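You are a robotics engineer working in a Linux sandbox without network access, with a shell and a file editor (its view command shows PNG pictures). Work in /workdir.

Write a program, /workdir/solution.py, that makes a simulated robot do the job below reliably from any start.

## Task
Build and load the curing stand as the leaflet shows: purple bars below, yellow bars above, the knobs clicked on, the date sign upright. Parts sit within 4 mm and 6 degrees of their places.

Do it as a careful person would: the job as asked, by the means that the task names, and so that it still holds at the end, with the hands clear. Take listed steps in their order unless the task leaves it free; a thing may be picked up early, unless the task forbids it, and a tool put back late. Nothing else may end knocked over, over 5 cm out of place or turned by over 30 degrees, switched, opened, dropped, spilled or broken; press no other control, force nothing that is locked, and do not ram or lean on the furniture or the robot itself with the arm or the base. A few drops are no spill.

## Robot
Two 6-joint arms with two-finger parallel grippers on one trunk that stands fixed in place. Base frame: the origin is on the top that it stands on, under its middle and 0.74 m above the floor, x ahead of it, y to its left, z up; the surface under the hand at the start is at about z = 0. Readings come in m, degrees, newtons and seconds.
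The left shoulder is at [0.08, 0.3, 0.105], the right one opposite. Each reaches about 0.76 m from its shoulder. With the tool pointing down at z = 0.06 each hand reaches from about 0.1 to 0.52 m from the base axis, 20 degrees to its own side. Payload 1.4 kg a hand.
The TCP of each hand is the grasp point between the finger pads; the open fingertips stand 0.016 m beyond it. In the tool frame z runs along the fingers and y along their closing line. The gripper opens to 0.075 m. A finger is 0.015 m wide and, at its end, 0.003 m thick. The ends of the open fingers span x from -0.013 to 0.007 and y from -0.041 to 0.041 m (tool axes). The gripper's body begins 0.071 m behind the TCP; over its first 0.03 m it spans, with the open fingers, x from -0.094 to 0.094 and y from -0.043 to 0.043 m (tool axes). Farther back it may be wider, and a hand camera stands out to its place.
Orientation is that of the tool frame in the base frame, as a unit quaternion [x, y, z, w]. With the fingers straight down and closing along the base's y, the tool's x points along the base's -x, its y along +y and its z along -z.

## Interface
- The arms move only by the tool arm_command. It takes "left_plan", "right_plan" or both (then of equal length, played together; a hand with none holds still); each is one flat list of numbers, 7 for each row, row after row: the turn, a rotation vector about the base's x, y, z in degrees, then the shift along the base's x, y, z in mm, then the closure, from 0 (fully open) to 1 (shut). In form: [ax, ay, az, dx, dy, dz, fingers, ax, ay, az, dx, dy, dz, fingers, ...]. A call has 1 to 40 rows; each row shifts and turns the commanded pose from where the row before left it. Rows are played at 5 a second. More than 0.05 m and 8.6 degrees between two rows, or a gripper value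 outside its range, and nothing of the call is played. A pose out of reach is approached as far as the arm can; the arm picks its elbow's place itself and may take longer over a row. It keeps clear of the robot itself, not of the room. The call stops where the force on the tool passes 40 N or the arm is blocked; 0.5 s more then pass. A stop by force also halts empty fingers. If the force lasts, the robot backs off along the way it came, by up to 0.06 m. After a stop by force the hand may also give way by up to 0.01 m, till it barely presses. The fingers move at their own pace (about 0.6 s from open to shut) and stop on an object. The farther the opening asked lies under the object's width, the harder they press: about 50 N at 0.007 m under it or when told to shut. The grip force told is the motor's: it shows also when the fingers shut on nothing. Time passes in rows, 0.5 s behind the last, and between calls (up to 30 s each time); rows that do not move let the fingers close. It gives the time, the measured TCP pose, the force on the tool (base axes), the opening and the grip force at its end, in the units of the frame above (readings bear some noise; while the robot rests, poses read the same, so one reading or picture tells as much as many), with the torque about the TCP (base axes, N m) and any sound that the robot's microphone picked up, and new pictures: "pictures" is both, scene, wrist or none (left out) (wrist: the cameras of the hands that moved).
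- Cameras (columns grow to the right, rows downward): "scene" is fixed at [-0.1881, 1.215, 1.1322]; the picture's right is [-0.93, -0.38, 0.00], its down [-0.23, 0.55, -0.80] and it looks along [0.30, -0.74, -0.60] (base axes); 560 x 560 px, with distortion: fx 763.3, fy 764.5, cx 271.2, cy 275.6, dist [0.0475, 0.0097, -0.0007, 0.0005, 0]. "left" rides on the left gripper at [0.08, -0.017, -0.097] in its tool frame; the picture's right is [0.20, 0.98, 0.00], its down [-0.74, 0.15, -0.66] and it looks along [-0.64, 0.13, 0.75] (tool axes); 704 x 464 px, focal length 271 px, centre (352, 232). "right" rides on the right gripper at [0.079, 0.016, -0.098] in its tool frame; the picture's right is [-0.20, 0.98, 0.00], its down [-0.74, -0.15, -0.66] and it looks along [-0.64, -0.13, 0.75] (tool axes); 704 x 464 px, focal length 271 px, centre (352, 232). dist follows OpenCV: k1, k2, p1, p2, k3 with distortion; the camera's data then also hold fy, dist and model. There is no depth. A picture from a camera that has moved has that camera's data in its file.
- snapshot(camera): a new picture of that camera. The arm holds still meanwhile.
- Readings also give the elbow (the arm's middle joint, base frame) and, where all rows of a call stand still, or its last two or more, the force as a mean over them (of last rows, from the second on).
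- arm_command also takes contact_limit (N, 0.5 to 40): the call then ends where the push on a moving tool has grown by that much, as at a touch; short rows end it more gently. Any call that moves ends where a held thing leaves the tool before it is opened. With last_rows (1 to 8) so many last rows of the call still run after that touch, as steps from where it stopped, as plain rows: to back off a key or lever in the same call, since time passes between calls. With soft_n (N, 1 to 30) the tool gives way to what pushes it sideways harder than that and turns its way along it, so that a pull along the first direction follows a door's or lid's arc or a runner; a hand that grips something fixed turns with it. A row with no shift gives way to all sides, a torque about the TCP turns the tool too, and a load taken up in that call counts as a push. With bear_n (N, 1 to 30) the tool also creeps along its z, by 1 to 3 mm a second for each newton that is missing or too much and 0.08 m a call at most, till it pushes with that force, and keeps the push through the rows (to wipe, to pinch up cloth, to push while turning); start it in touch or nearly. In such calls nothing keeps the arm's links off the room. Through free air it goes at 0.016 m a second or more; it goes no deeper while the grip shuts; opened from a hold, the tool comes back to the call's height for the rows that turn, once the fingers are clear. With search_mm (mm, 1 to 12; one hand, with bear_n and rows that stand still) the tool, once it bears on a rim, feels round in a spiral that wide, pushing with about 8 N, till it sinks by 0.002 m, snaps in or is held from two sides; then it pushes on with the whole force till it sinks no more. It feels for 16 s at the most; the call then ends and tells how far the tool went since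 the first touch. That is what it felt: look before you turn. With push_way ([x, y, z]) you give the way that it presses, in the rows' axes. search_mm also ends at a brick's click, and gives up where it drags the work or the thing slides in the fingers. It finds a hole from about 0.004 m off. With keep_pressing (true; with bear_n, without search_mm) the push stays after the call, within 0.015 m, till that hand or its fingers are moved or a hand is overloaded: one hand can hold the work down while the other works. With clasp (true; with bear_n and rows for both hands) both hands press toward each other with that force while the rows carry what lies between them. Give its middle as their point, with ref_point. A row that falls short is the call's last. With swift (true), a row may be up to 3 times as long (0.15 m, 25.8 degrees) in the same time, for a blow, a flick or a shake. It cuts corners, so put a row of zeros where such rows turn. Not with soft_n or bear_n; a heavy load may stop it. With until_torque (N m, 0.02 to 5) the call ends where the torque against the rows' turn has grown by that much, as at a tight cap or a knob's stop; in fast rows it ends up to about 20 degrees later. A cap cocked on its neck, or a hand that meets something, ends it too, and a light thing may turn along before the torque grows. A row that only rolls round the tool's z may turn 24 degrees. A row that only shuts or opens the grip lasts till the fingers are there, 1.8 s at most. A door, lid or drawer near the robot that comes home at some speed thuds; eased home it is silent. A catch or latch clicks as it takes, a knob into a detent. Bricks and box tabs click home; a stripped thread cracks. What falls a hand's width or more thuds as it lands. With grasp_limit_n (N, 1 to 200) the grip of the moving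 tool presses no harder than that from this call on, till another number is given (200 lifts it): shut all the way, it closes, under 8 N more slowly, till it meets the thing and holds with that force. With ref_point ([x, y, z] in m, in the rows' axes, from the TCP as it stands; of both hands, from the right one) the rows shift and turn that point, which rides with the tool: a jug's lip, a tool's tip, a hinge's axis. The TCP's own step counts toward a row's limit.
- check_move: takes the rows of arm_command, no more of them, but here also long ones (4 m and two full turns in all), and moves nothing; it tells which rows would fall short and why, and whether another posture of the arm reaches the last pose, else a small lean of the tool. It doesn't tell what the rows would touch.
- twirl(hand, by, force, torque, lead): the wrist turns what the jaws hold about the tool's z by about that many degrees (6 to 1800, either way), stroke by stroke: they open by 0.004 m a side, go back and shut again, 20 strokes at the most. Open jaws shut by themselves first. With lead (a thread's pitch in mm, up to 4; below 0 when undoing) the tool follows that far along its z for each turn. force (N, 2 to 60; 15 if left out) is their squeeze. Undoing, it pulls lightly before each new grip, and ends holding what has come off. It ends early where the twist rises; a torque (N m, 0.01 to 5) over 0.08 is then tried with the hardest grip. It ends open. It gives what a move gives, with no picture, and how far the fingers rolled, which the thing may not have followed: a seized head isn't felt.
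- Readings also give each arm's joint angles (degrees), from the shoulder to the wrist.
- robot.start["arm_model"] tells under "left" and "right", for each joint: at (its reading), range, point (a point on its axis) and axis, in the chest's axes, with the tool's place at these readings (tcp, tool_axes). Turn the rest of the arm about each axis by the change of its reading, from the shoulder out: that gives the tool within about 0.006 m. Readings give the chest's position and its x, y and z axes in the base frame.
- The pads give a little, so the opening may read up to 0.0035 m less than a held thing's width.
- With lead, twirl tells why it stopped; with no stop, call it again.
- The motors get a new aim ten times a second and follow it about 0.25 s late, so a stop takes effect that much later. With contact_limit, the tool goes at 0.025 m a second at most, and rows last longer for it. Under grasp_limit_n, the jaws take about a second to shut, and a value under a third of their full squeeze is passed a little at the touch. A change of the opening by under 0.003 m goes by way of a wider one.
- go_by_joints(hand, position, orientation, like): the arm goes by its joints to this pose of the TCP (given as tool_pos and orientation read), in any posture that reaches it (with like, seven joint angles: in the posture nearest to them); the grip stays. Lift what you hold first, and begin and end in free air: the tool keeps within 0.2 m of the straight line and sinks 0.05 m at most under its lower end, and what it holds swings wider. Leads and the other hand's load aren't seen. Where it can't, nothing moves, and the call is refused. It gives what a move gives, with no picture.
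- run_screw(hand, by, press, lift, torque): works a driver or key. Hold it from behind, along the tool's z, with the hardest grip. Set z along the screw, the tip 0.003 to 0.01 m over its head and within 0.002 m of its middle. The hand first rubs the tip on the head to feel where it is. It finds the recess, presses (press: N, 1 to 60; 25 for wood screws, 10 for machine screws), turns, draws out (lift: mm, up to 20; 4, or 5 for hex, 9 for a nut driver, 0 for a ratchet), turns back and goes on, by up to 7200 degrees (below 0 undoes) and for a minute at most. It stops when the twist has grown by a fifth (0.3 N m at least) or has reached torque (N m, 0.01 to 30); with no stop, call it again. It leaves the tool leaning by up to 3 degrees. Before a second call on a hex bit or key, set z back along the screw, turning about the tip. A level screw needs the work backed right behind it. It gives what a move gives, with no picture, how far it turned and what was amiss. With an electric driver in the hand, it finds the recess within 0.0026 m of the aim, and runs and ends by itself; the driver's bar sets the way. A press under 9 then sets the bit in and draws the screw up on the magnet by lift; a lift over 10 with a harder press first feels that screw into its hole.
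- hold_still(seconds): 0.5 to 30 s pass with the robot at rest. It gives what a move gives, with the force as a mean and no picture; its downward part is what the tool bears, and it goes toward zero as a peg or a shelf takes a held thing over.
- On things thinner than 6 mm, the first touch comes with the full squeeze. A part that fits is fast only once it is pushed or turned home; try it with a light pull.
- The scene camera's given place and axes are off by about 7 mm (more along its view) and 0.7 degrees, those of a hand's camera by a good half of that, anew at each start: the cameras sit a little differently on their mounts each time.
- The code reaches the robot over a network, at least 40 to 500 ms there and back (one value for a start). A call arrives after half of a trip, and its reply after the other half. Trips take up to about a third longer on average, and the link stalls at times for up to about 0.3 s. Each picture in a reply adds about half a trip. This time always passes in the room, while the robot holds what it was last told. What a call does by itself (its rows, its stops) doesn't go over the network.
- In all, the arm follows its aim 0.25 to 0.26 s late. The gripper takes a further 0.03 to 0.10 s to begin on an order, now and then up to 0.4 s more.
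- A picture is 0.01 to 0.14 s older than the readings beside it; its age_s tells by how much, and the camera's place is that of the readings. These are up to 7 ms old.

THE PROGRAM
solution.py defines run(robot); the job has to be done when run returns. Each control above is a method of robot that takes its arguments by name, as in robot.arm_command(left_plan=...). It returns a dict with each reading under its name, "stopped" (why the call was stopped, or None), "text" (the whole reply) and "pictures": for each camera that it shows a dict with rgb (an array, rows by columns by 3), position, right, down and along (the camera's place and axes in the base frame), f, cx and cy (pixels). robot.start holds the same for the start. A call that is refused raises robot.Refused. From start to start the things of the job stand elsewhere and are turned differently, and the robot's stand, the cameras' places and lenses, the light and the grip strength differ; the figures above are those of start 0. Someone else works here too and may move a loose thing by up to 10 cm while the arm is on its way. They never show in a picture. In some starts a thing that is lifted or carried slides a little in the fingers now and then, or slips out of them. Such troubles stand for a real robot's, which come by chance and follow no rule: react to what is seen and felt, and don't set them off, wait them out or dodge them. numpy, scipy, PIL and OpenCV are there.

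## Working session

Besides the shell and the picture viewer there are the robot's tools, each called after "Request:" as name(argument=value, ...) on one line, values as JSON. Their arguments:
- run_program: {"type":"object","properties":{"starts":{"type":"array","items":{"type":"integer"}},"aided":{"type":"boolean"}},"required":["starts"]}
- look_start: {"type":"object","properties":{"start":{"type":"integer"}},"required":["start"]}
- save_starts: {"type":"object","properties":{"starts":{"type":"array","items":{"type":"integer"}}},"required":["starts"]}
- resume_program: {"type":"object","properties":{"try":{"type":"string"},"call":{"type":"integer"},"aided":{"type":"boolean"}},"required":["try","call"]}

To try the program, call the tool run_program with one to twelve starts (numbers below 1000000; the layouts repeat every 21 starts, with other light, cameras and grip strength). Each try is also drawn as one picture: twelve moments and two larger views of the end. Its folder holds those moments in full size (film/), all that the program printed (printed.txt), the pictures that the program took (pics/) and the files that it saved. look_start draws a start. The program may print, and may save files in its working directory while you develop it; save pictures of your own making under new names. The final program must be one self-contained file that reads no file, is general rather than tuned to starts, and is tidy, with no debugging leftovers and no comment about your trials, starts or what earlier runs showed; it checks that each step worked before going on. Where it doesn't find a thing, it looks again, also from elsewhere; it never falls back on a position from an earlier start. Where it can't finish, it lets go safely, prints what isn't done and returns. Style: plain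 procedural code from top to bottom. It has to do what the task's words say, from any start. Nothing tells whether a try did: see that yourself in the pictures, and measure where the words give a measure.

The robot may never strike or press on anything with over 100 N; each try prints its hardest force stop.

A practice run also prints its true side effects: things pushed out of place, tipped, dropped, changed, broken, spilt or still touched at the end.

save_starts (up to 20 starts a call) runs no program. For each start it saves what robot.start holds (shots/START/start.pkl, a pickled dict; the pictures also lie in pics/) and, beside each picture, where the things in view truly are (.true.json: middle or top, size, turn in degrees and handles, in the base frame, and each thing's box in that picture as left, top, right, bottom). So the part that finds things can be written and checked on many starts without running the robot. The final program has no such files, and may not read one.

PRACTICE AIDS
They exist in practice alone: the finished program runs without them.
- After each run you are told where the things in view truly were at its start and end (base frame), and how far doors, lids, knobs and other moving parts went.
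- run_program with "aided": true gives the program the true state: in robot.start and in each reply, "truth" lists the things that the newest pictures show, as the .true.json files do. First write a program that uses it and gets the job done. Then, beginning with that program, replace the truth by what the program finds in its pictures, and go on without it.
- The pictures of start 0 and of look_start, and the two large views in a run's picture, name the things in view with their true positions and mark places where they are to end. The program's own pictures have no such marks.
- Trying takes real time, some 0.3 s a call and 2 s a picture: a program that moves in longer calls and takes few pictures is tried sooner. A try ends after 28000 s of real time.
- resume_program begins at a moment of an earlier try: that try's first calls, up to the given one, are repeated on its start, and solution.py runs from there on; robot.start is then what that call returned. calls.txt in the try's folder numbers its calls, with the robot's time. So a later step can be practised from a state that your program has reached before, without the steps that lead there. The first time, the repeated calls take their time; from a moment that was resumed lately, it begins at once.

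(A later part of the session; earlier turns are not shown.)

```bash
cd /workdir; cat src/s3_see.py src/s4_cal.py
```

```text
from s2_shapes import *


# ---------------------------------------------------------------- pictures and edge fits

def ramp(x, start, end):
    return np.clip((x - start) / (end - start), 0, 1)


def project(view, points):
    c = (points - view["C"][:3, 3]) @ view["C"][:3, :3]
    return c[..., :2] / np.maximum(c[..., 2:], 1e-3) * view["f"] + view["centre"]


def in_frame(view, uv, border=0):
    return ((uv >= border) & (uv <= np.array(view["open"].shape[::-1]) - 1 - border)).all(-1)


def rays(view, uv):
    return unit(np.concatenate([(uv - view["centre"]) / view["f"], np.ones(uv.shape[:-1] + (1,))], -1)) @ view["C"][:3, :3].T


def silhouette(view, things, grow=0):
    mask = np.zeros(view["open"].shape, np.uint8)
    for thing in things:
        for corners in SHAPES[thing["kind"]]["solids"]:
            points = apply(thing["T"], corners)
            if ((points - view["C"][:3, 3]) @ view["C"][:3, 2]).min() > 0.005:
                cv2.fillConvexPoly(mask, cv2.convexHull(project(view, points).round().astype(np.int32)), 1)
    return cv2.dilate(mask, np.ones((2 * grow + 1,) * 2, np.uint8)) > 0


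def hand_parts(view):
    half = view["width"] / 2
    return [dict(kind=kind, T=view["tool"] @ shift(0, y, 0)) for kind, y in (("finger", half), ("thumb", -half), ("palm", 0))]


def place_view(view):
    """Works out where the hand and its camera were, by the present calibration."""
    view["tool"] = tool_of(view["hand"], true_joints(view["hand"], view["read"]))
    view["C"] = view["tool"] @ ARMS[view["hand"]]["mount"]


def make_view(reply, hand):
    """A hand's picture with the table's tint taken out, and how like each material its pixels are."""
    picture = reply["pictures"][hand]
    image = cv2.GaussianBlur(picture["rgb"].astype(np.float32), (0, 0), 0.6)
    view = dict(hand=hand, read=told_joints(reply, hand), width=reply[hand + "_gripper_width"],
                f=picture["f"], centre=np.array([picture["cx"], picture["cy"]]) - 0.5, open=image[..., 0] >= 0)
    place_view(view)
    view["open"] = ~silhouette(view, hand_parts(view), 7)
    way = rays(view, np.dstack(np.meshgrid(np.arange(image.shape[1]), np.arange(image.shape[0]))))
    ground = view["C"][:2, 3] + way[..., :2] * view["C"][2, 3] / np.maximum(-way[..., 2:], 1e-3)
    soft = cv2.GaussianBlur(image, (0, 0), 0.7)
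    log = np.log(soft + 8)
    warmth, green = log[..., 0] - log[..., 2], log[..., 1] - (log[..., 0] + log[..., 2]) / 2
    grey = view["open"] & (np.abs(warmth - 0.1) < 0.35) & (np.abs(green) < 0.07) & (soft[..., 1] > 35) & (soft.max(2) < 235)
    table = grey & (np.abs(ground - [0.27, 0.05]) < [0.27, 0.65]).all(-1)
    table = table if table.sum() > 500 else grey
    tint, level = np.ones(3, np.float32), 120.0
    if table.any():
        table &= warmth <= np.percentile(warmth[table], 60)
        tint, level = np.median(soft[table] / soft[table][:, 1:2], axis=0), float(np.median(soft[table][:, 1]))
    R, G, B = cv2.split(soft / tint)
    chroma, hue = (R - B) / (0.5 * level + 0.5 * R), (G - B) / np.maximum(R - B, 4)
    warm = ramp(chroma, 0.14, 0.30) * ramp(hue, 0.30, 0.42)
    purple = ramp((np.minimum(R, 0.55 * B + 0.45 * R) - G) / (R + 25), 0.01, 0.045) * ramp(chroma, 0.55, 0.4)
    red = ramp(chroma, 0.2, 0.45) * ramp(hue, 0.33, 0.22) * ramp((R - G) / (R + 10), 0.25, 0.4)
    view["image"] = image / tint
    dark = ramp(np.abs(chroma), 0.3, 0.14) * ramp(G / level, 0.75, 0.45)
    like = dict(warm=warm, purple=purple, red=red, yellow=warm * (0.5 + 0.5 * ramp(hue, 0.64, 0.74)),
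                dark=dark, paper=ramp(G / level, 0.8, 1.9))
    view["like"] = {material: (255 * values).astype(np.uint8) for material, values in like.items()}
    return view


def hidden(eye, points, thing, grow):
    """Which of the points lie behind the thing, grown by so much, as seen from the eye."""
    shape, back = SHAPES[thing["kind"]], inv(thing["T"])
    eye = back[:3, :3] @ eye + back[:3, 3]
    sight = apply(back, points) - eye
    toward = shape["middles"] - eye
    near = (toward**2).sum(1) - (unit(sight) @ toward.T) ** 2 < (np.linalg.norm(shape["halves"], axis=1) + 0.003) ** 2
    out = np.zeros(len(points), bool)
    for k in np.nonzero(near.any(0))[0]:
        faces, i = shape["planes"][k], np.nonzero(near[:, k] & ~out)[0]
        rate = sight[i] @ faces[:, :3].T
        t = (grow - faces[:, :3] @ eye - faces[:, 3]) / np.where(np.abs(rate) < 1e-12, 1e-12, rate)
        out[i] = np.where(rate < 0, t, 0).max(1) < np.where(rate >= 0, t, 1).min(1)
    return out


def seen_edges(view, thing, others):
    """The thing's edge points in the picture, their outward normals, and how a step shifts them."""
    shape, T, C = SHAPES[thing["kind"]], thing["T"], view["C"]
    facing = np.einsum("nkj,nj->nk", shape["normals"], (inv(T) @ C[:, 3])[:3] - shape["points"]) > 0
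    i = np.nonzero((facing[:, 0] != facing[:, 1]) | (shape["sharp"] & facing[:, 0]))[0]
    points = apply(T, shape["points"][i])
    ok = in_frame(view, project(view, points), 4) & ((points - C[:3, 3]) @ C[:3, 2] > 0.02)
    ok[ok] = ~hidden(C[:3, 3], points[ok], thing, -0.0002)
    for other in others:
        if other is not thing and ok.any():
            ok[ok] = ~hidden(C[:3, 3], points[ok], other, 0.0008)
    i, points = i[ok], points[ok]
    uv = project(view, points)
    along = unit(project(view, points + 1e-4 * shape["tangents"][i] @ T[:3, :3].T) - uv)
    normal = along[:, ::-1] * [-1, 1]
    outward = project(view, points + 1e-4 * shape["normals"][i].sum(1) @ T[:3, :3].T) - uv
    normal *= np.where((outward * normal).sum(1) < 0, -1, 1)[:, None]
    c = (points - C[:3, 3]) @ C[:3, :3]
    slide = np.c_[normal, -(normal * c[:, :2]).sum(1) / c[:, 2]] * (view["f"] / c[:, 2:]) @ C[:3, :3].T
    return dict(index=i, uv=uv, normal=normal, outline=facing[i, 0] != facing[i, 1],
                J=np.c_[np.cross(points - T[:3, 3], slide), slide])


def across(image, edges, reach):
    """The image's values along each edge point's normal, in steps of half a pixel."""
    steps = np.arange(-reach - 1, reach + 1.1, 0.5)[:, None]
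    normal, total = edges["normal"][:, None], 0
    for aside in (-1, 0, 1):
        xy = (edges["uv"][:, None] + steps * normal + aside * normal[..., ::-1] * [-1, 1]).astype(np.float32)
        total = total + cv2.remap(image, xy, None, cv2.INTER_CUBIC, borderMode=cv2.BORDER_REPLICATE) / 3
    return total


def edge_strength(view, edges, reach):
    colours = across(view["image"], edges, reach)
    return np.linalg.norm(colours[:, 2:] - colours[:, :-2], axis=2)[:, 1:-1]


def edge_offsets(view, edges, sigma):
    """How far along its normal the nearest strong edge lies from each point, and its weight."""
    reach = int(2.5 * sigma + 2)
    G = edge_strength(view, edges, reach)
    steps = np.arange(-reach + 0.5, reach, 0.5)
    peaks = (G[:, 1:-1] >= G[:, :-2]) & (G[:, 1:-1] > G[:, 2:])
    score = peaks * np.sqrt(G[:, 1:-1]) * np.exp(-0.5 * (steps / sigma) ** 2)
    n, j = np.arange(len(G)), score.argmax(1)
    before, top, after = G[n, j], G[n, j + 1], G[n, j + 2]
    offset = steps[j] + peaks[n, j] * 0.25 * (before - after) / np.minimum(before - 2 * top + after, -1e-6)
    return offset, peaks[n, j] * ramp(top, 2, 14) / (1 + (offset / (0.6 * sigma)) ** 2) ** 2


def likeness(view, kind):
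    return view["like"][MATERIAL.get(kind, "warm")] / np.float32(255)


def edges_in(views, thing, others):
    for view in views:
        if thing["kind"] == "jaws":
            edges = seen_edges(view, thing if view["width"] > 0.07 else dict(thing, kind="shut jaws"), [])
        else:
            edges = seen_edges(view, thing, list(others) + hand_parts(view))
        if len(edges["uv"]) >= 5:
            yield view, edges


def search_pose(views, thing, sigma, others):
    """Tries many poses round the thing's and keeps the one whose edges lie best on the pictures'."""
    tables, J = [], []
    for view, edges in edges_in(views, thing, others):
        strength = edge_strength(view, edges, 30)
        table = strength / (strength + 15) * np.where(edges["outline"], 1.0, 0.5)[:, None]
        if thing["kind"] != "jaws":
            like = across(likeness(view, thing["kind"]), edges, 30)
            table += 0.7 * (like[:, :-4] - like[:, 4:]) * edges["outline"][:, None]
        tables.append(table.astype(np.float32))
        J.append(edges["J"] * sigma)
    if not tables:
        return
    some = slice(None, None, 1 + sum(map(len, J)) // 700)
    table, J = np.vstack(tables)[some], np.vstack(J)[some]
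    best, size = np.zeros((1, 6)), np.sqrt((J**2).sum(1).mean())
    for scale in (1.3, 0.6, 0.3, 0.15, 0.07):
        blurred = cv2.GaussianBlur(table, (0, 1), max(1.0, 0.4 * scale * size))
        tries = np.vstack([best, best[RANDOM.integers(len(best), size=500)] + scale * RANDOM.normal(size=(500, 6))])
        columns = np.clip(np.rint(2 * tries @ J.T + 60), 0, 120).astype(int)
        score = 120 * blurred[np.arange(len(J)), columns].mean(1) - 0.5 * (tries**2).sum(1)
        best = tries[np.argsort(-score)[:5]]
    thing["T"] = moved(thing["T"], best[0] * sigma)


def edge_terms(view, edges, sigma):
    """Normal equations for the step that brings the edges onto the picture's."""
    offset, weight = edge_offsets(view, edges, sigma)
    weight = weight * min(1, 150 / len(weight)) / (0.6 * sigma) ** 2
    return edges["J"].T @ (edges["J"] * weight[:, None]), edges["J"].T @ (weight * offset)


def agreement(views, thing, others):
    """How well the pictures bear out the thing's outline and colour (0 to 1), and how much of it they show."""
    marks = [np.zeros(0)]
    for view, edges in edges_in(views, thing, others):
        mark = ramp(edge_offsets(view, edges, 2.2)[1], 0.05, 0.4)
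        if thing["kind"] != "jaws":
            mark = mark * ramp(across(likeness(view, thing["kind"]), edges, 3)[:, :6].max(1), 0.05, 0.4)
        marks.append(mark[edges["outline"]])
    marks = np.concatenate(marks)
    return marks.sum() / (len(marks) + 2), len(marks)


def fit(views, thing, sigma, others=(), search=True):
    """Moves the thing, by about sigma at most, onto its edges in the views; gives the agreement."""
    first = thing["T"]
    if search:
        search_pose(views, thing, sigma, others)
    for width in (2.0, 1.5, 1.0, 0.8):
        H, g = np.diag(1 / sigma**2), step_between(thing["T"], first) / sigma**2
        for view, edges in edges_in(views, thing, others):
            terms = edge_terms(view, edges, width)
            H, g = H + terms[0], g + terms[1]
        thing["T"] = moved(thing["T"], np.linalg.solve(H, g))
    thing["doubt"] = np.sqrt(np.diag(np.linalg.inv(H)))
    thing["match"], thing["shown"] = agreement(views, thing, others)
    return thing["match"]
from s3_see import *


# ---------------------------------------------------------------- calibration

# For each arm: six joint offsets, a step of its camera and a step of its foot.
CALIBRATION_SIGMA = np.tile(np.r_[0.8, 0.45, 0.6, 2.5, 2.5, 2.5, spread(0.15, 0.15, 0.5, 0.5), spread(0.2, 0.01, 7, 2.5)], 2)
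CALIBRATION = np.zeros(36)
PLAY = spread(0.12, 0.12, 0.5, 0.5)


def calibrate_mount(hand, views):
    """Finds the camera's true place on the hand from the outline of the open and shut fingers."""
    views = [dict(view, C=np.eye(4)) for view in views if view["hand"] == hand and not 0.002 < view["width"] < 0.07]
    tries = [dict(kind="jaws", T=inv(ARMS[hand]["mount"])) for _ in range(2)]
    best = max(tries, key=lambda jaws: fit(views, jaws, spread(0.2, 0.2, 3, 4.5)))
    fit(views, best, spread(0.2, 0.2, 2, 2), search=False)
    ARMS[hand]["mount"] = inv(best["T"])
    return best["match"]


def carried_to(lever):
    """What a body's step does at a point that lies so far from its origin."""
    J = np.eye(6)
    J[3:, :3] = np.cross(np.eye(3), lever).T
    return J


def camera_jacobian(view):
    """How the view's camera moves with the calibration values."""
    hand, J = view["hand"], np.zeros((6, 36))
    k = 18 * list(SIDE).index(hand)
    nudged = tool_of(hand, true_joints(hand, view["read"]) + 0.01 * np.eye(6)) @ ARMS[hand]["mount"]
    J[:, k:k + 6] = np.array([step_between(view["C"], C) for C in nudged]).T / 0.01
    J[:3, k + 6:k + 9] = J[3:, k + 9:k + 12] = view["tool"][:3, :3]
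    J[:, k + 12:k + 18] = carried_to(view["C"][:3, 3] - ARMS[hand]["foot"][:3, 3])
    return J


def adjust_arms(step, views):
    CALIBRATION[:] += step
    for hand, values in zip(SIDE, step.reshape(2, 18)):
        arm = ARMS[hand]
        arm.update(offsets=arm["offsets"] + values[:6], mount=moved(arm["mount"], values[6:12]), foot=moved(arm["foot"], values[12:]))
    for view in views:
        place_view(view)


def calibration_prior():
    return np.diag(CALIBRATION_SIGMA**-2), -CALIBRATION / CALIBRATION_SIGMA**2


def find_features(view):
    grey = np.clip(view["image"].mean(2), 0, 255).astype(np.uint8)
    sift = cv2.SIFT_create(2000, contrastThreshold=0.012, enable_precise_upscale=True)
    keys, codes = sift.detectAndCompute(grey, view["open"].astype(np.uint8))
    if len(keys) < 2:
        return np.zeros((2, 2)), np.zeros((2, 128), np.float32)
    return np.array([key.pt for key in keys]), np.sqrt(codes / codes.sum(1, keepdims=True))


def match_features(views, features, band):
    """Pairs of views with the pixels that show the same spots; the sight lines may miss by band radians."""
    pairs = []
    for i, j in zip(*np.triu_indices(len(views), 1)):
        (a, b), (uv_a, codes_a), (uv_b, codes_b) = (views[i], views[j]), features[i], features[j]
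        ray_a, ray_b, line = rays(a, uv_a), rays(b, uv_b), unit(b["C"][:3, 3] - a["C"][:3, 3])
        near = np.abs(unit(np.cross(line, ray_a)) @ ray_b.T) < band
        near &= np.arccos(ray_b @ line) > np.arccos(ray_a @ line)[:, None] - band
        unlike = np.where(near, 1 - codes_a @ codes_b.T, 1.0)
        two, nearest = np.partition(unlike, 1, axis=1)[:, :2], unlike.argmin(1)
        clear = (two[:, 0] < np.minimum(0.6 * two[:, 1], 0.13)) & (unlike.argmin(0)[nearest] == np.arange(len(nearest)))
        if clear.sum() >= 10:
            uv_a, uv_b = uv_a[clear], uv_b[nearest[clear]]
            flat = [(uv - view["centre"]) / view["f"] for uv, view in ((uv_a, a), (uv_b, b))]
            good = cv2.findEssentialMat(*flat, np.eye(3), cv2.USAC_ACCURATE, 0.999, 1 / a["f"])[1]
            if good is not None and good.sum() >= 10:
                pairs.append((a, b, uv_a[good.ravel() > 0], uv_b[good.ravel() > 0]))
    return pairs


def feature_terms(pairs, sigma):
    """Normal equations for the calibration step that makes the sight lines to the same spots meet."""
    H, g = np.zeros((36, 36)), np.zeros(36)
    for a, b, uv_a, uv_b in pairs:
        ray_a, ray_b, line = rays(a, uv_a), rays(b, uv_b), b["C"][:3, 3] - a["C"][:3, 3]
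        side_a, side_b, normal = np.cross(ray_b, line), np.cross(line, ray_a), np.cross(ray_a, ray_b)
        size = np.sqrt((side_a**2).sum(1) + (side_b**2).sum(1)) + 1e-9
        miss = normal @ line / size
        J = np.c_[np.cross(ray_a, side_a), -normal] @ camera_jacobian(a) + np.c_[np.cross(ray_b, side_b), normal] @ camera_jacobian(b)
        J = J / size[:, None]
        weight = min(1, 30 / len(miss)) / (1 + (miss / sigma) ** 2) ** 2 / (0.5 * sigma) ** 2
        H, g = H + J.T @ (J * weight[:, None]), g - J.T @ (weight * miss)
    return H, g


def calibrate_by_features(views):
    features = [find_features(view) for view in views]
    for band, sigmas in ((0.18, (6, 4, 3, 2, 1.5, 1, 1, 0.7, 0.7)), (0.04, (1, 1, 0.7, 0.7, 0.5, 0.5, 0.4, 0.4))):
        pairs = match_features(views, features, band)
        for sigma in np.radians(sigmas):
            (H0, g0), (H, g) = calibration_prior(), feature_terms(pairs, sigma)
            adjust_arms(np.linalg.solve(H0 + H, g0 + g), views)
    return pairs


def calibrate_by_things(views, things, pairs):
    """Refines the calibration and the places of things on the table together, on their edges."""
    size = 36 + 3 * len(things)
    for width in (3.5, 3.0, 2.5, 2.0, 1.5, 1.2, 1.0):
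        H, g = np.diag(np.r_[np.zeros(36), np.tile([0.05, 0.005, 0.005], len(things)) ** -2.0]), np.zeros(size)
        for terms in (calibration_prior(), feature_terms(pairs, np.radians(0.8))):
            H[:36, :36], g[:36] = H[:36, :36] + terms[0], g[:36] + terms[1]
        for view in views:
            camera = np.c_[camera_jacobian(view), np.zeros((6, size - 36)), np.eye(6)]
            A, b = np.diag(np.r_[np.zeros(size), PLAY**-2]), np.zeros(size + 6)
            for k, thing in enumerate(things):
                for _, edges in edges_in([view], thing, things):
                    J = -carried_to(thing["T"][:3, 3] - view["C"][:3, 3]) @ camera
                    J[2:5, 36 + 3 * k:39 + 3 * k] += np.eye(3)
                    terms = edge_terms(view, edges, width)
                    A, b = A + J.T @ terms[0] @ J, b + J.T @ terms[1]
            play = A[:size, size:] @ np.linalg.inv(A[size:, size:])
            H, g = H + A[:size, :size] - play @ A[size:, :size], g + b[:size] - play @ b[size:]
        step = np.linalg.solve(H, g)
        adjust_arms(step[:36], views)
        for thing, values in zip(things, step[36:].reshape(-1, 3)):
            thing["T"] = moved(thing["T"], np.r_[0, 0, values, 0])
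```

```bash
cd /workdir; cat src/s5_find.py src/s6_plan.py
```

```text
from s4_cal import *


# ---------------------------------------------------------------- finding things

CELL = 0.004
GROUND = np.stack(np.meshgrid(np.arange(-0.08, 0.68, CELL), np.arange(-1.0, 0.8, CELL), [0.0], indexing="ij"), -1)[:, :, 0]
STANDING = shift(0, 0, 0.0296)
# The ways in which a thing can rest on the table; the first is the one that it is laid out in.
BAR_RESTS = [STANDING, shift(0, 0, 0.0122) @ turn(X, 90), shift(0, 0, 0.0441) @ turn(Y, 90)]
RESTS = {"purple": BAR_RESTS, "yellow": BAR_RESTS, "leaflet": [turn(Y, 30)]}
YAWS = {"base": np.arange(0, 360, 5), "knob": [0], "leaflet": [-3, 0, 3]}


def from_above(views, kind, heights, known):
    """For each height, a map of how like the kind's material the spots look, where no known thing covers them."""
    total = np.zeros((len(heights),) + GROUND.shape[:2] + (2,), np.float32)
    for view in views:
        free = view["open"] & ~silhouette(view, known)
        layers = np.dstack([likeness(view, kind) * free, free]).astype(np.float32)
        for k, z in enumerate(heights):
            total[k] += cv2.remap(layers, project(view, GROUND + [0, 0, z]).astype(np.float32), None, cv2.INTER_LINEAR)
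    return total[..., 0] / (total[..., 1] + 0.2)


def likely_poses(views, kind, rest, known, count, where):
    """The poses at which the thing's shape best fills a patch of its colour, with their scores."""
    corners = apply(rest, np.vstack(SHAPES[kind]["solids"]))
    heights = min(corners[:, Z].max(), 0.11) * np.array([0.15, 0.45, 0.62, 0.9])
    maps = from_above(views, kind, heights, known)
    steps = CELL * np.arange(-(n := int(np.linalg.norm(corners[:, :2], axis=1).max() / CELL) + 4), n + 1)
    patch = np.stack(np.meshgrid(steps, steps, heights, indexing="ij"), -1)
    gap = gaps(patch.reshape(-1, 3), dict(kind=kind, T=rest)).reshape(patch.shape[:3])
    inside, round_it = gap < 0, (gap > 0.003) & (gap < 0.013)
    template = (inside / inside.sum() - 0.7 * round_it / round_it.sum()).astype(np.float32)
    yaws, scores = YAWS.get(kind, np.arange(0, 180, 6)), []
    for yaw in yaws:
        turned = cv2.warpAffine(template, cv2.getRotationMatrix2D((n, n), float(yaw), 1), template.shape[:2])
        scores.append(sum(cv2.filter2D(layer, -1, turned[..., k], borderType=cv2.BORDER_CONSTANT) for k, layer in enumerate(maps)))
    best = np.max(scores, 0) * where
    i, j = np.nonzero((best >= cv2.dilate(best, np.ones((7, 7)))) & (best > 0.08))
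    order = np.argsort(-best[i, j])[:count]
    return [(best[i, j], shift(*GROUND[i, j]) @ turn(Z, yaws[np.argmax([s[i, j] for s in scores])]) @ rest) for i, j in zip(i[order], j[order])]


def overlap(thing, other):
    return (gaps(apply(thing["T"], SHAPES[thing["kind"]]["points"][::5] * 0.9), other) < 0).mean() > 0.05


def contents(thing):
    """The single things that a found thing consists of."""
    if thing["kind"] == "holder":
        return [thing, dict(kind="sign", T=thing["T"] @ shift(0, 0, 0.008))]
    if thing["kind"] == "full rack":
        return [dict(thing, kind="rack")] + [dict(kind="post", T=thing["T"] @ shift(x / 1000, 0, 0.006)) for x in RACK_HOLES]
    return [thing]


def find(views, kind, count, known, rests=1, where=True):
    """Up to so many things of that kind that stand on the table besides the known ones."""
    found, tries = [], []
    for rest in RESTS.get(kind, [np.eye(4)])[:rests]:
        for score, T in likely_poses(views, kind, rest, known, count + 4, where):
            tries.append(dict(kind=kind, T=T, score=score))
            fit(views, tries[-1], spread(0.01, 2 if kind in ("base", "deck") else 6, 6, 0.01), known)
            if kind == "holder":
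                tries[-1]["match"] = (tries[-1]["match"] + agreement(views, contents(tries[-1])[1], known + tries[-1:])[0]) / 2
    while len(found) < count and tries:
        best = max(tries, key=lambda thing: thing["score"] * thing["match"])
        found.append(best)
        tries = [thing for thing in tries if thing is not best and not overlap(thing, best)]
    for thing in found:
        fit(views, thing, spread(0.01, 3, 3, 0.01), known + found)
    return found, tries


def leaflet_line(pairs):
    """The cells along the foot of the leaning leaflets, from the spots on them that two views show."""
    feet = [np.zeros(0)]
    for a, b, uv_a, uv_b in pairs:
        ray_a, ray_b, line = rays(a, uv_a), rays(b, uv_b), b["C"][:3, 3] - a["C"][:3, 3]
        normal = np.cross(ray_a, ray_b)
        spots = a["C"][:3, 3] + ray_a * ((np.cross(line, ray_b) * normal).sum(1) / (normal**2).sum(1))[:, None]
        feet.append((spots @ [1, 0, -np.tan(np.radians(30))])[(spots[:, Z] > 0.03) & (spots[:, Z] < 0.3)])
    votes = (np.abs(np.concatenate(feet) - GROUND[:, :1, X]) < 0.008).sum(1) * (GROUND[:, 0, X] > 0.4)
    return np.abs(GROUND[..., X] - GROUND[votes.argmax(), 0, X]) < 0.015


def map_clutter(views, known):
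    """For each cell, how far it is from the wooden things on the table that are no part of the job."""
    wood = from_above(views, "clutter", [0.02, 0.045], known).min(0) > 0.55
    for thing in known:
        wood[wood] = gaps(GROUND[wood] + [0, 0, 0.02], thing) > (0.1 if thing["kind"] == "leaflet" else 0.02)
    _, labels, stats, _ = cv2.connectedComponentsWithStats(wood.astype(np.uint8))
    wood &= stats[labels, cv2.CC_STAT_AREA] > 60
    return CELL * (cv2.distanceTransform((~wood).astype(np.uint8), cv2.DIST_L2, 5) - 1)
from s5_find import *


# ---------------------------------------------------------------- keeping clear

THINGS = []
CLUTTER = np.ones(GROUND.shape[:2])
CLUTTER_TOP = 0.1
OPEN = 0.075
FAR = 0.04  # gaps wider than this are not told apart
PARKED = np.array([-45.0, -22, 90, 75, 90, 0])
# Balls (x, y, z, radius) that fill one finger, and the rest of the hand with its camera.
FINGER_BALLS = np.array([[x, y, z, r] for z, back, outer, r in
                         ((15.5, -2.6, 1.8, 1), (6, -11.4, 3.1, 1), (-3, -19, 5, 1), (-13, -28, 6.5, 2), (-25, -38, 11.5, 2),
                          (-37, -47, 16.5, 3), (-50, -58, 22, 3), (-66, -88, 22, 5))
                         for x in np.linspace(back + 1, 6, 2 + int(-back / 14)) for y in (0, outer - 1)]) / 1000
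HAND_BALLS = np.array([[x, y, -79, 15] for x in np.linspace(-82, -5, 5) for y in (-31, -10, 10, 31)]
                      + [[-44, 0, z, r] for z, r in ((-110, 33), (-135, 33), (-165, 40), (-200, 42), (-240, 45))]
                      + [[x, 0, -116, 14] for x in (0, 20, 40, 60)] + [[86, y, -104, 22] for y in (-16, 16)]) / 1000


def balls_of(hand, q, width, load):
    """Middles and radii of balls that fill the arm, its hand and its load (kind and grip) at joint angles q."""
    shoulder, elbow, forearm, _, tool = arm_frames(hand, q)
    balls = np.vstack([FINGER_BALLS, FINGER_BALLS * [1, -1, 1, 1], HAND_BALLS])
    if load:
        points = apply(load[1], SHAPES[load[0]]["points"][::4])
        balls = np.vstack([balls, np.c_[points, np.zeros(len(points))]])
    sides = np.r_[np.repeat([0.5, -0.5], len(FINGER_BALLS)), np.zeros(len(balls) - 2 * len(FINGER_BALLS))]
    middles = balls[:, :3] + np.multiply.outer(width, np.outer(sides, [0, 1, 0]))
    links = [(1 - t) * A[..., None, :3, 3] + t * B[..., None, :3, 3]
             for A, B, start in ((shoulder, elbow, 0.6), (elbow, forearm, 0.2)) for t in np.arange(start, 0.99, 0.2)]
    links.append(elbow[..., None, :3, 3])
    return np.concatenate([apply(tool, middles)] + links, -2), np.r_[balls[:, 3], [0.045] * len(links)]


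def obstacles(hand, *left_out):
    other = "left" if hand == "right" else "right"
    parked = dict(kind="parked arm", T=FOOT[other] @ turn(Z, PARKED[0] * SENSE[other][0]))
    return [thing for thing in THINGS if not any(thing is skip for skip in left_out)] + [parked]


def free_space(points, radii, things):
    """The gap that each ball leaves to the things and the clutter."""
    radii = np.broadcast_to(radii, points.shape[:-1])
    cells = np.clip(np.rint((points[..., :2] - GROUND[0, 0, :2]) / CELL).astype(int), 0, np.array(CLUTTER.shape) - 1)
    gap = np.hypot(np.maximum(CLUTTER[cells[..., 0], cells[..., 1]], 0), np.maximum(points[..., Z] - CLUTTER_TOP, 0)) - radii
    x, y, z, reach = *np.moveaxis(points, -1, 0).copy(), radii + FAR
    for thing in things:
        corners = apply(thing["T"], np.vstack(SHAPES[thing["kind"]]["solids"]))
        low, high = corners.min(0), corners.max(0)
        near = (y > low[Y] - reach) & (y < high[Y] + reach) & (x > low[X] - reach) & (x < high[X] + reach) & (z < high[Z] + reach)
        if near.any():
            gap[near] = np.minimum(gap[near], gaps(points[near], thing) - radii[near])
    return np.minimum(gap, FAR)


def clearance(hand, q, width, things, load=None):
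    """The least gap round the arm at joint angles q; the fingertips and the load may come close to the table."""
    points, radii = balls_of(hand, q, width, load)
    height = (points[..., Z] - radii) * np.where(radii < 0.0015, 5, 1)
    return np.minimum(free_space(points, radii, things), height).min(-1)


def densify(hand, corners):
    """Joint angles along a path through these ones, a small step apart."""
    path = [corners[0]]
    for a, b in zip(corners, corners[1:]):
        count = 1 + int(np.abs((b - a) * [1.5, 1.5, 1.5, 1, 1, 0.5]).max() / 3)
        path += list(np.linspace(a, b, count + 1)[1:])


def find_path(hand, start, end, width, things, load=None):
    """A path of joint angles that keeps clear of the things, by way of raised postures where needed; or None."""
    ends = np.array([start, end])
    end_gaps, end_places = clearance(hand, ends, width, things, load), tool_of(hand, ends)[:, :3, 3]
    best, best_slack = None, -1
    for attempt in range(60):
        raised = ends.copy()
        raised[:, 1:5] = [-20, 85, 62, 90]
        share = np.full((2, 1), attempt / 5) if attempt < 6 else RANDOM.uniform(0.1, 1.1, (2, 6))
        vias = ends + share * (raised - ends) + (attempt >= 12) * RANDOM.normal(size=(2, 6)) * [8, 6, 6, 8, 10, 25]
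        path = densify(hand, [start, *np.clip(vias, np.minimum(LOW + 6, ends), np.maximum(HIGH - 6, ends)), end])
        away = np.linalg.norm(tool_of(hand, path)[:, None, :3, 3] - end_places, axis=-1)
        gap = clearance(hand, path, width, things, load)
        wanted = np.minimum((end_gaps - 0.004 + 0.15 * away).min(1), 0.028)
        slack = (gap - wanted).min()
        if slack > best_slack and gap.min() > min(0.005, end_gaps.min() - 0.002):
            best, best_slack = path, slack
        if best_slack >= 0:
            break
    return best


# ---------------------------------------------------------------- grips and places

def grips(width, spots, leans, facing=np.eye(4)):
    """Grips across that width with the pads' ends at these spots of a part, leaning about the closing line."""
    return [(width / 1000, shift(*np.array(spot) / 1000) @ facing @ turn(Y, -lean) @ DOWN @ shift(0, 0, -0.009))
            for spot in spots for lean in leans]


def part(all_grips, same, entry, anchor, places):
    """A kind of part: its grips, the turns that leave it the same, how deep it sits, on what, and where."""
    return dict(widths=np.array([grip[0] for grip in all_grips]), grips=np.array([grip[1] for grip in all_grips]),
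                same=same, entry=entry, anchor=anchor, places=places)


RISE = 0.045
HALF_TURNS = turn(Z, np.array([0, 180]))
ALL_ROUND = turn(Z, np.arange(0, 360, 20))
BAR_GRIPS = grips(24.4, [(0, 0, 8), (-22, 0, 8), (22, 0, 8)], range(-45, 61, 15))
POCKETS = [shift(x, 0, 0) @ turn(Z, 90) @ STANDING for x in (-0.072, -0.024, 0.024, 0.072)]
HOLES = [shift(x / 1000, y / 1000, 0) for x, y in CORNERS]
# The leaflet's steps, in their order.
PARTS = {
    "purple": part(BAR_GRIPS, HALF_TURNS, 0.006, "base", shift(0, 0, 0.02) @ POCKETS),
    "post": part(grips(20, [(0, 0, 80)], range(0, 61, 10)), ALL_ROUND, 0.016, "base", shift(0, 0, 0.004) @ HOLES),
    "deck": part(grips(24, [(0, 40, 11), (0, -40, 11)], range(-40, 41, 10)), HALF_TURNS, 0.024, "base", [shift(0, 0, 0.106)]),
    "knob": part(grips(23, [(0, 0, 11)], range(0, 41, 10)), ALL_ROUND, 0.012, "deck", shift(0, 0, 0.012) @ HOLES),
    "yellow": part(BAR_GRIPS, HALF_TURNS, 0.006, "deck", shift(0, 0, 0.012) @ POCKETS),
    "sign": part(grips(60, [(0, 0, 34)], range(40, 71, 5), turn(Z, 90)), np.eye(4)[None], 0.018, "base", [shift(0, -0.076, 0.008)]),
}


def rate_grips(hand, kind, T, things, spare=0.014):
    """Ratings and tool poses for the part at pose T, by way of turning it and by grip; below 0 where one cannot be had."""
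    tools = T @ PARTS[kind]["same"][:, None] @ PARTS[kind]["grips"]
    q = joints_of(hand, shift(0, 0, RISE * np.array([0.1, 0.5, 1]))[:, None, None] @ tools)
    slack = room(hand, q).min(0)
    rating, ok = np.full(slack.shape, -1.0), slack > 3
    if ok.any():
        gap = clearance(hand, q[:, ok], np.minimum(PARTS[kind]["widths"][np.nonzero(ok)[1]] + spare, OPEN), things).min(0)
        strain = ramp(q[0, ok, 2], 40, 10) + np.abs(q[0, ok, 4] - 90) / 90 + 0.5 * (1 + tools[ok][:, Z, Z])
        rating[ok] = np.where(gap > 0.003, 3 + 2 * ramp(gap, 0.002, 0.012) + ramp(slack[ok], 3, 12) - strain, -1)
    return rating, tools


def best_ways(options):
    """For each grip, the best rating and its tool pose among these ratings and tool poses."""
    ratings, tools = (np.vstack(column) for column in zip(*options))
    return ratings.max(0), tools[ratings.argmax(0), np.arange(ratings.shape[1])]


def rate_picks(hand, thing):
    """The best way to take the thing with each grip. The shutting jaws may also turn a standing bar into line."""
    options = [rate_grips(hand, thing["kind"], thing["T"], obstacles(hand, thing))]
    for twist in (-15, 15, -25, 25, -35, 35) if thing["kind"] in ("purple", "yellow") else ():
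        T = moved(thing["T"], np.r_[0, 0, np.radians(twist), 0, 0, 0])
        if free_space(apply(T, BAR["points"]), 0, obstacles(hand, thing)).min() > 0.004:
            rating, tools = rate_grips(hand, thing["kind"], T, obstacles(hand), OPEN)
            options.append((rating * (0.7 - abs(twist) / 150), tools))
    return best_ways(options)


def rate_places(hand, thing, T):
    return best_ways([rate_grips(hand, thing["kind"], T, obstacles(hand, thing))])


def the(kind):
    return next(thing for thing in THINGS if thing["kind"] == kind)


def place_pose(kind, place):
    return the(PARTS[kind]["anchor"])["T"] @ PARTS[kind]["places"][place]


def plan_move(things, places):
    """The best way to bring one of the things to one of the places with one grip, or None."""
    best = dict(rating=0)
    for hand in SIDE:
        puts = {place: rate_places(hand, things[0], place_pose(things[0]["kind"], place)) for place in places}
        for thing in things:
            take, take_tools = rate_picks(hand, thing)
            for place, (put, put_tools) in puts.items():
                rating = np.where(np.minimum(take, put) > 0, take + put, 0)
                k = rating.argmax()
                if rating[k] > best["rating"]:
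                    best = dict(rating=rating[k], hand=hand, thing=thing, place=place, grip=k, take=take_tools[k], put=put_tools[k])
    return best if best["rating"] > 0 else None
```

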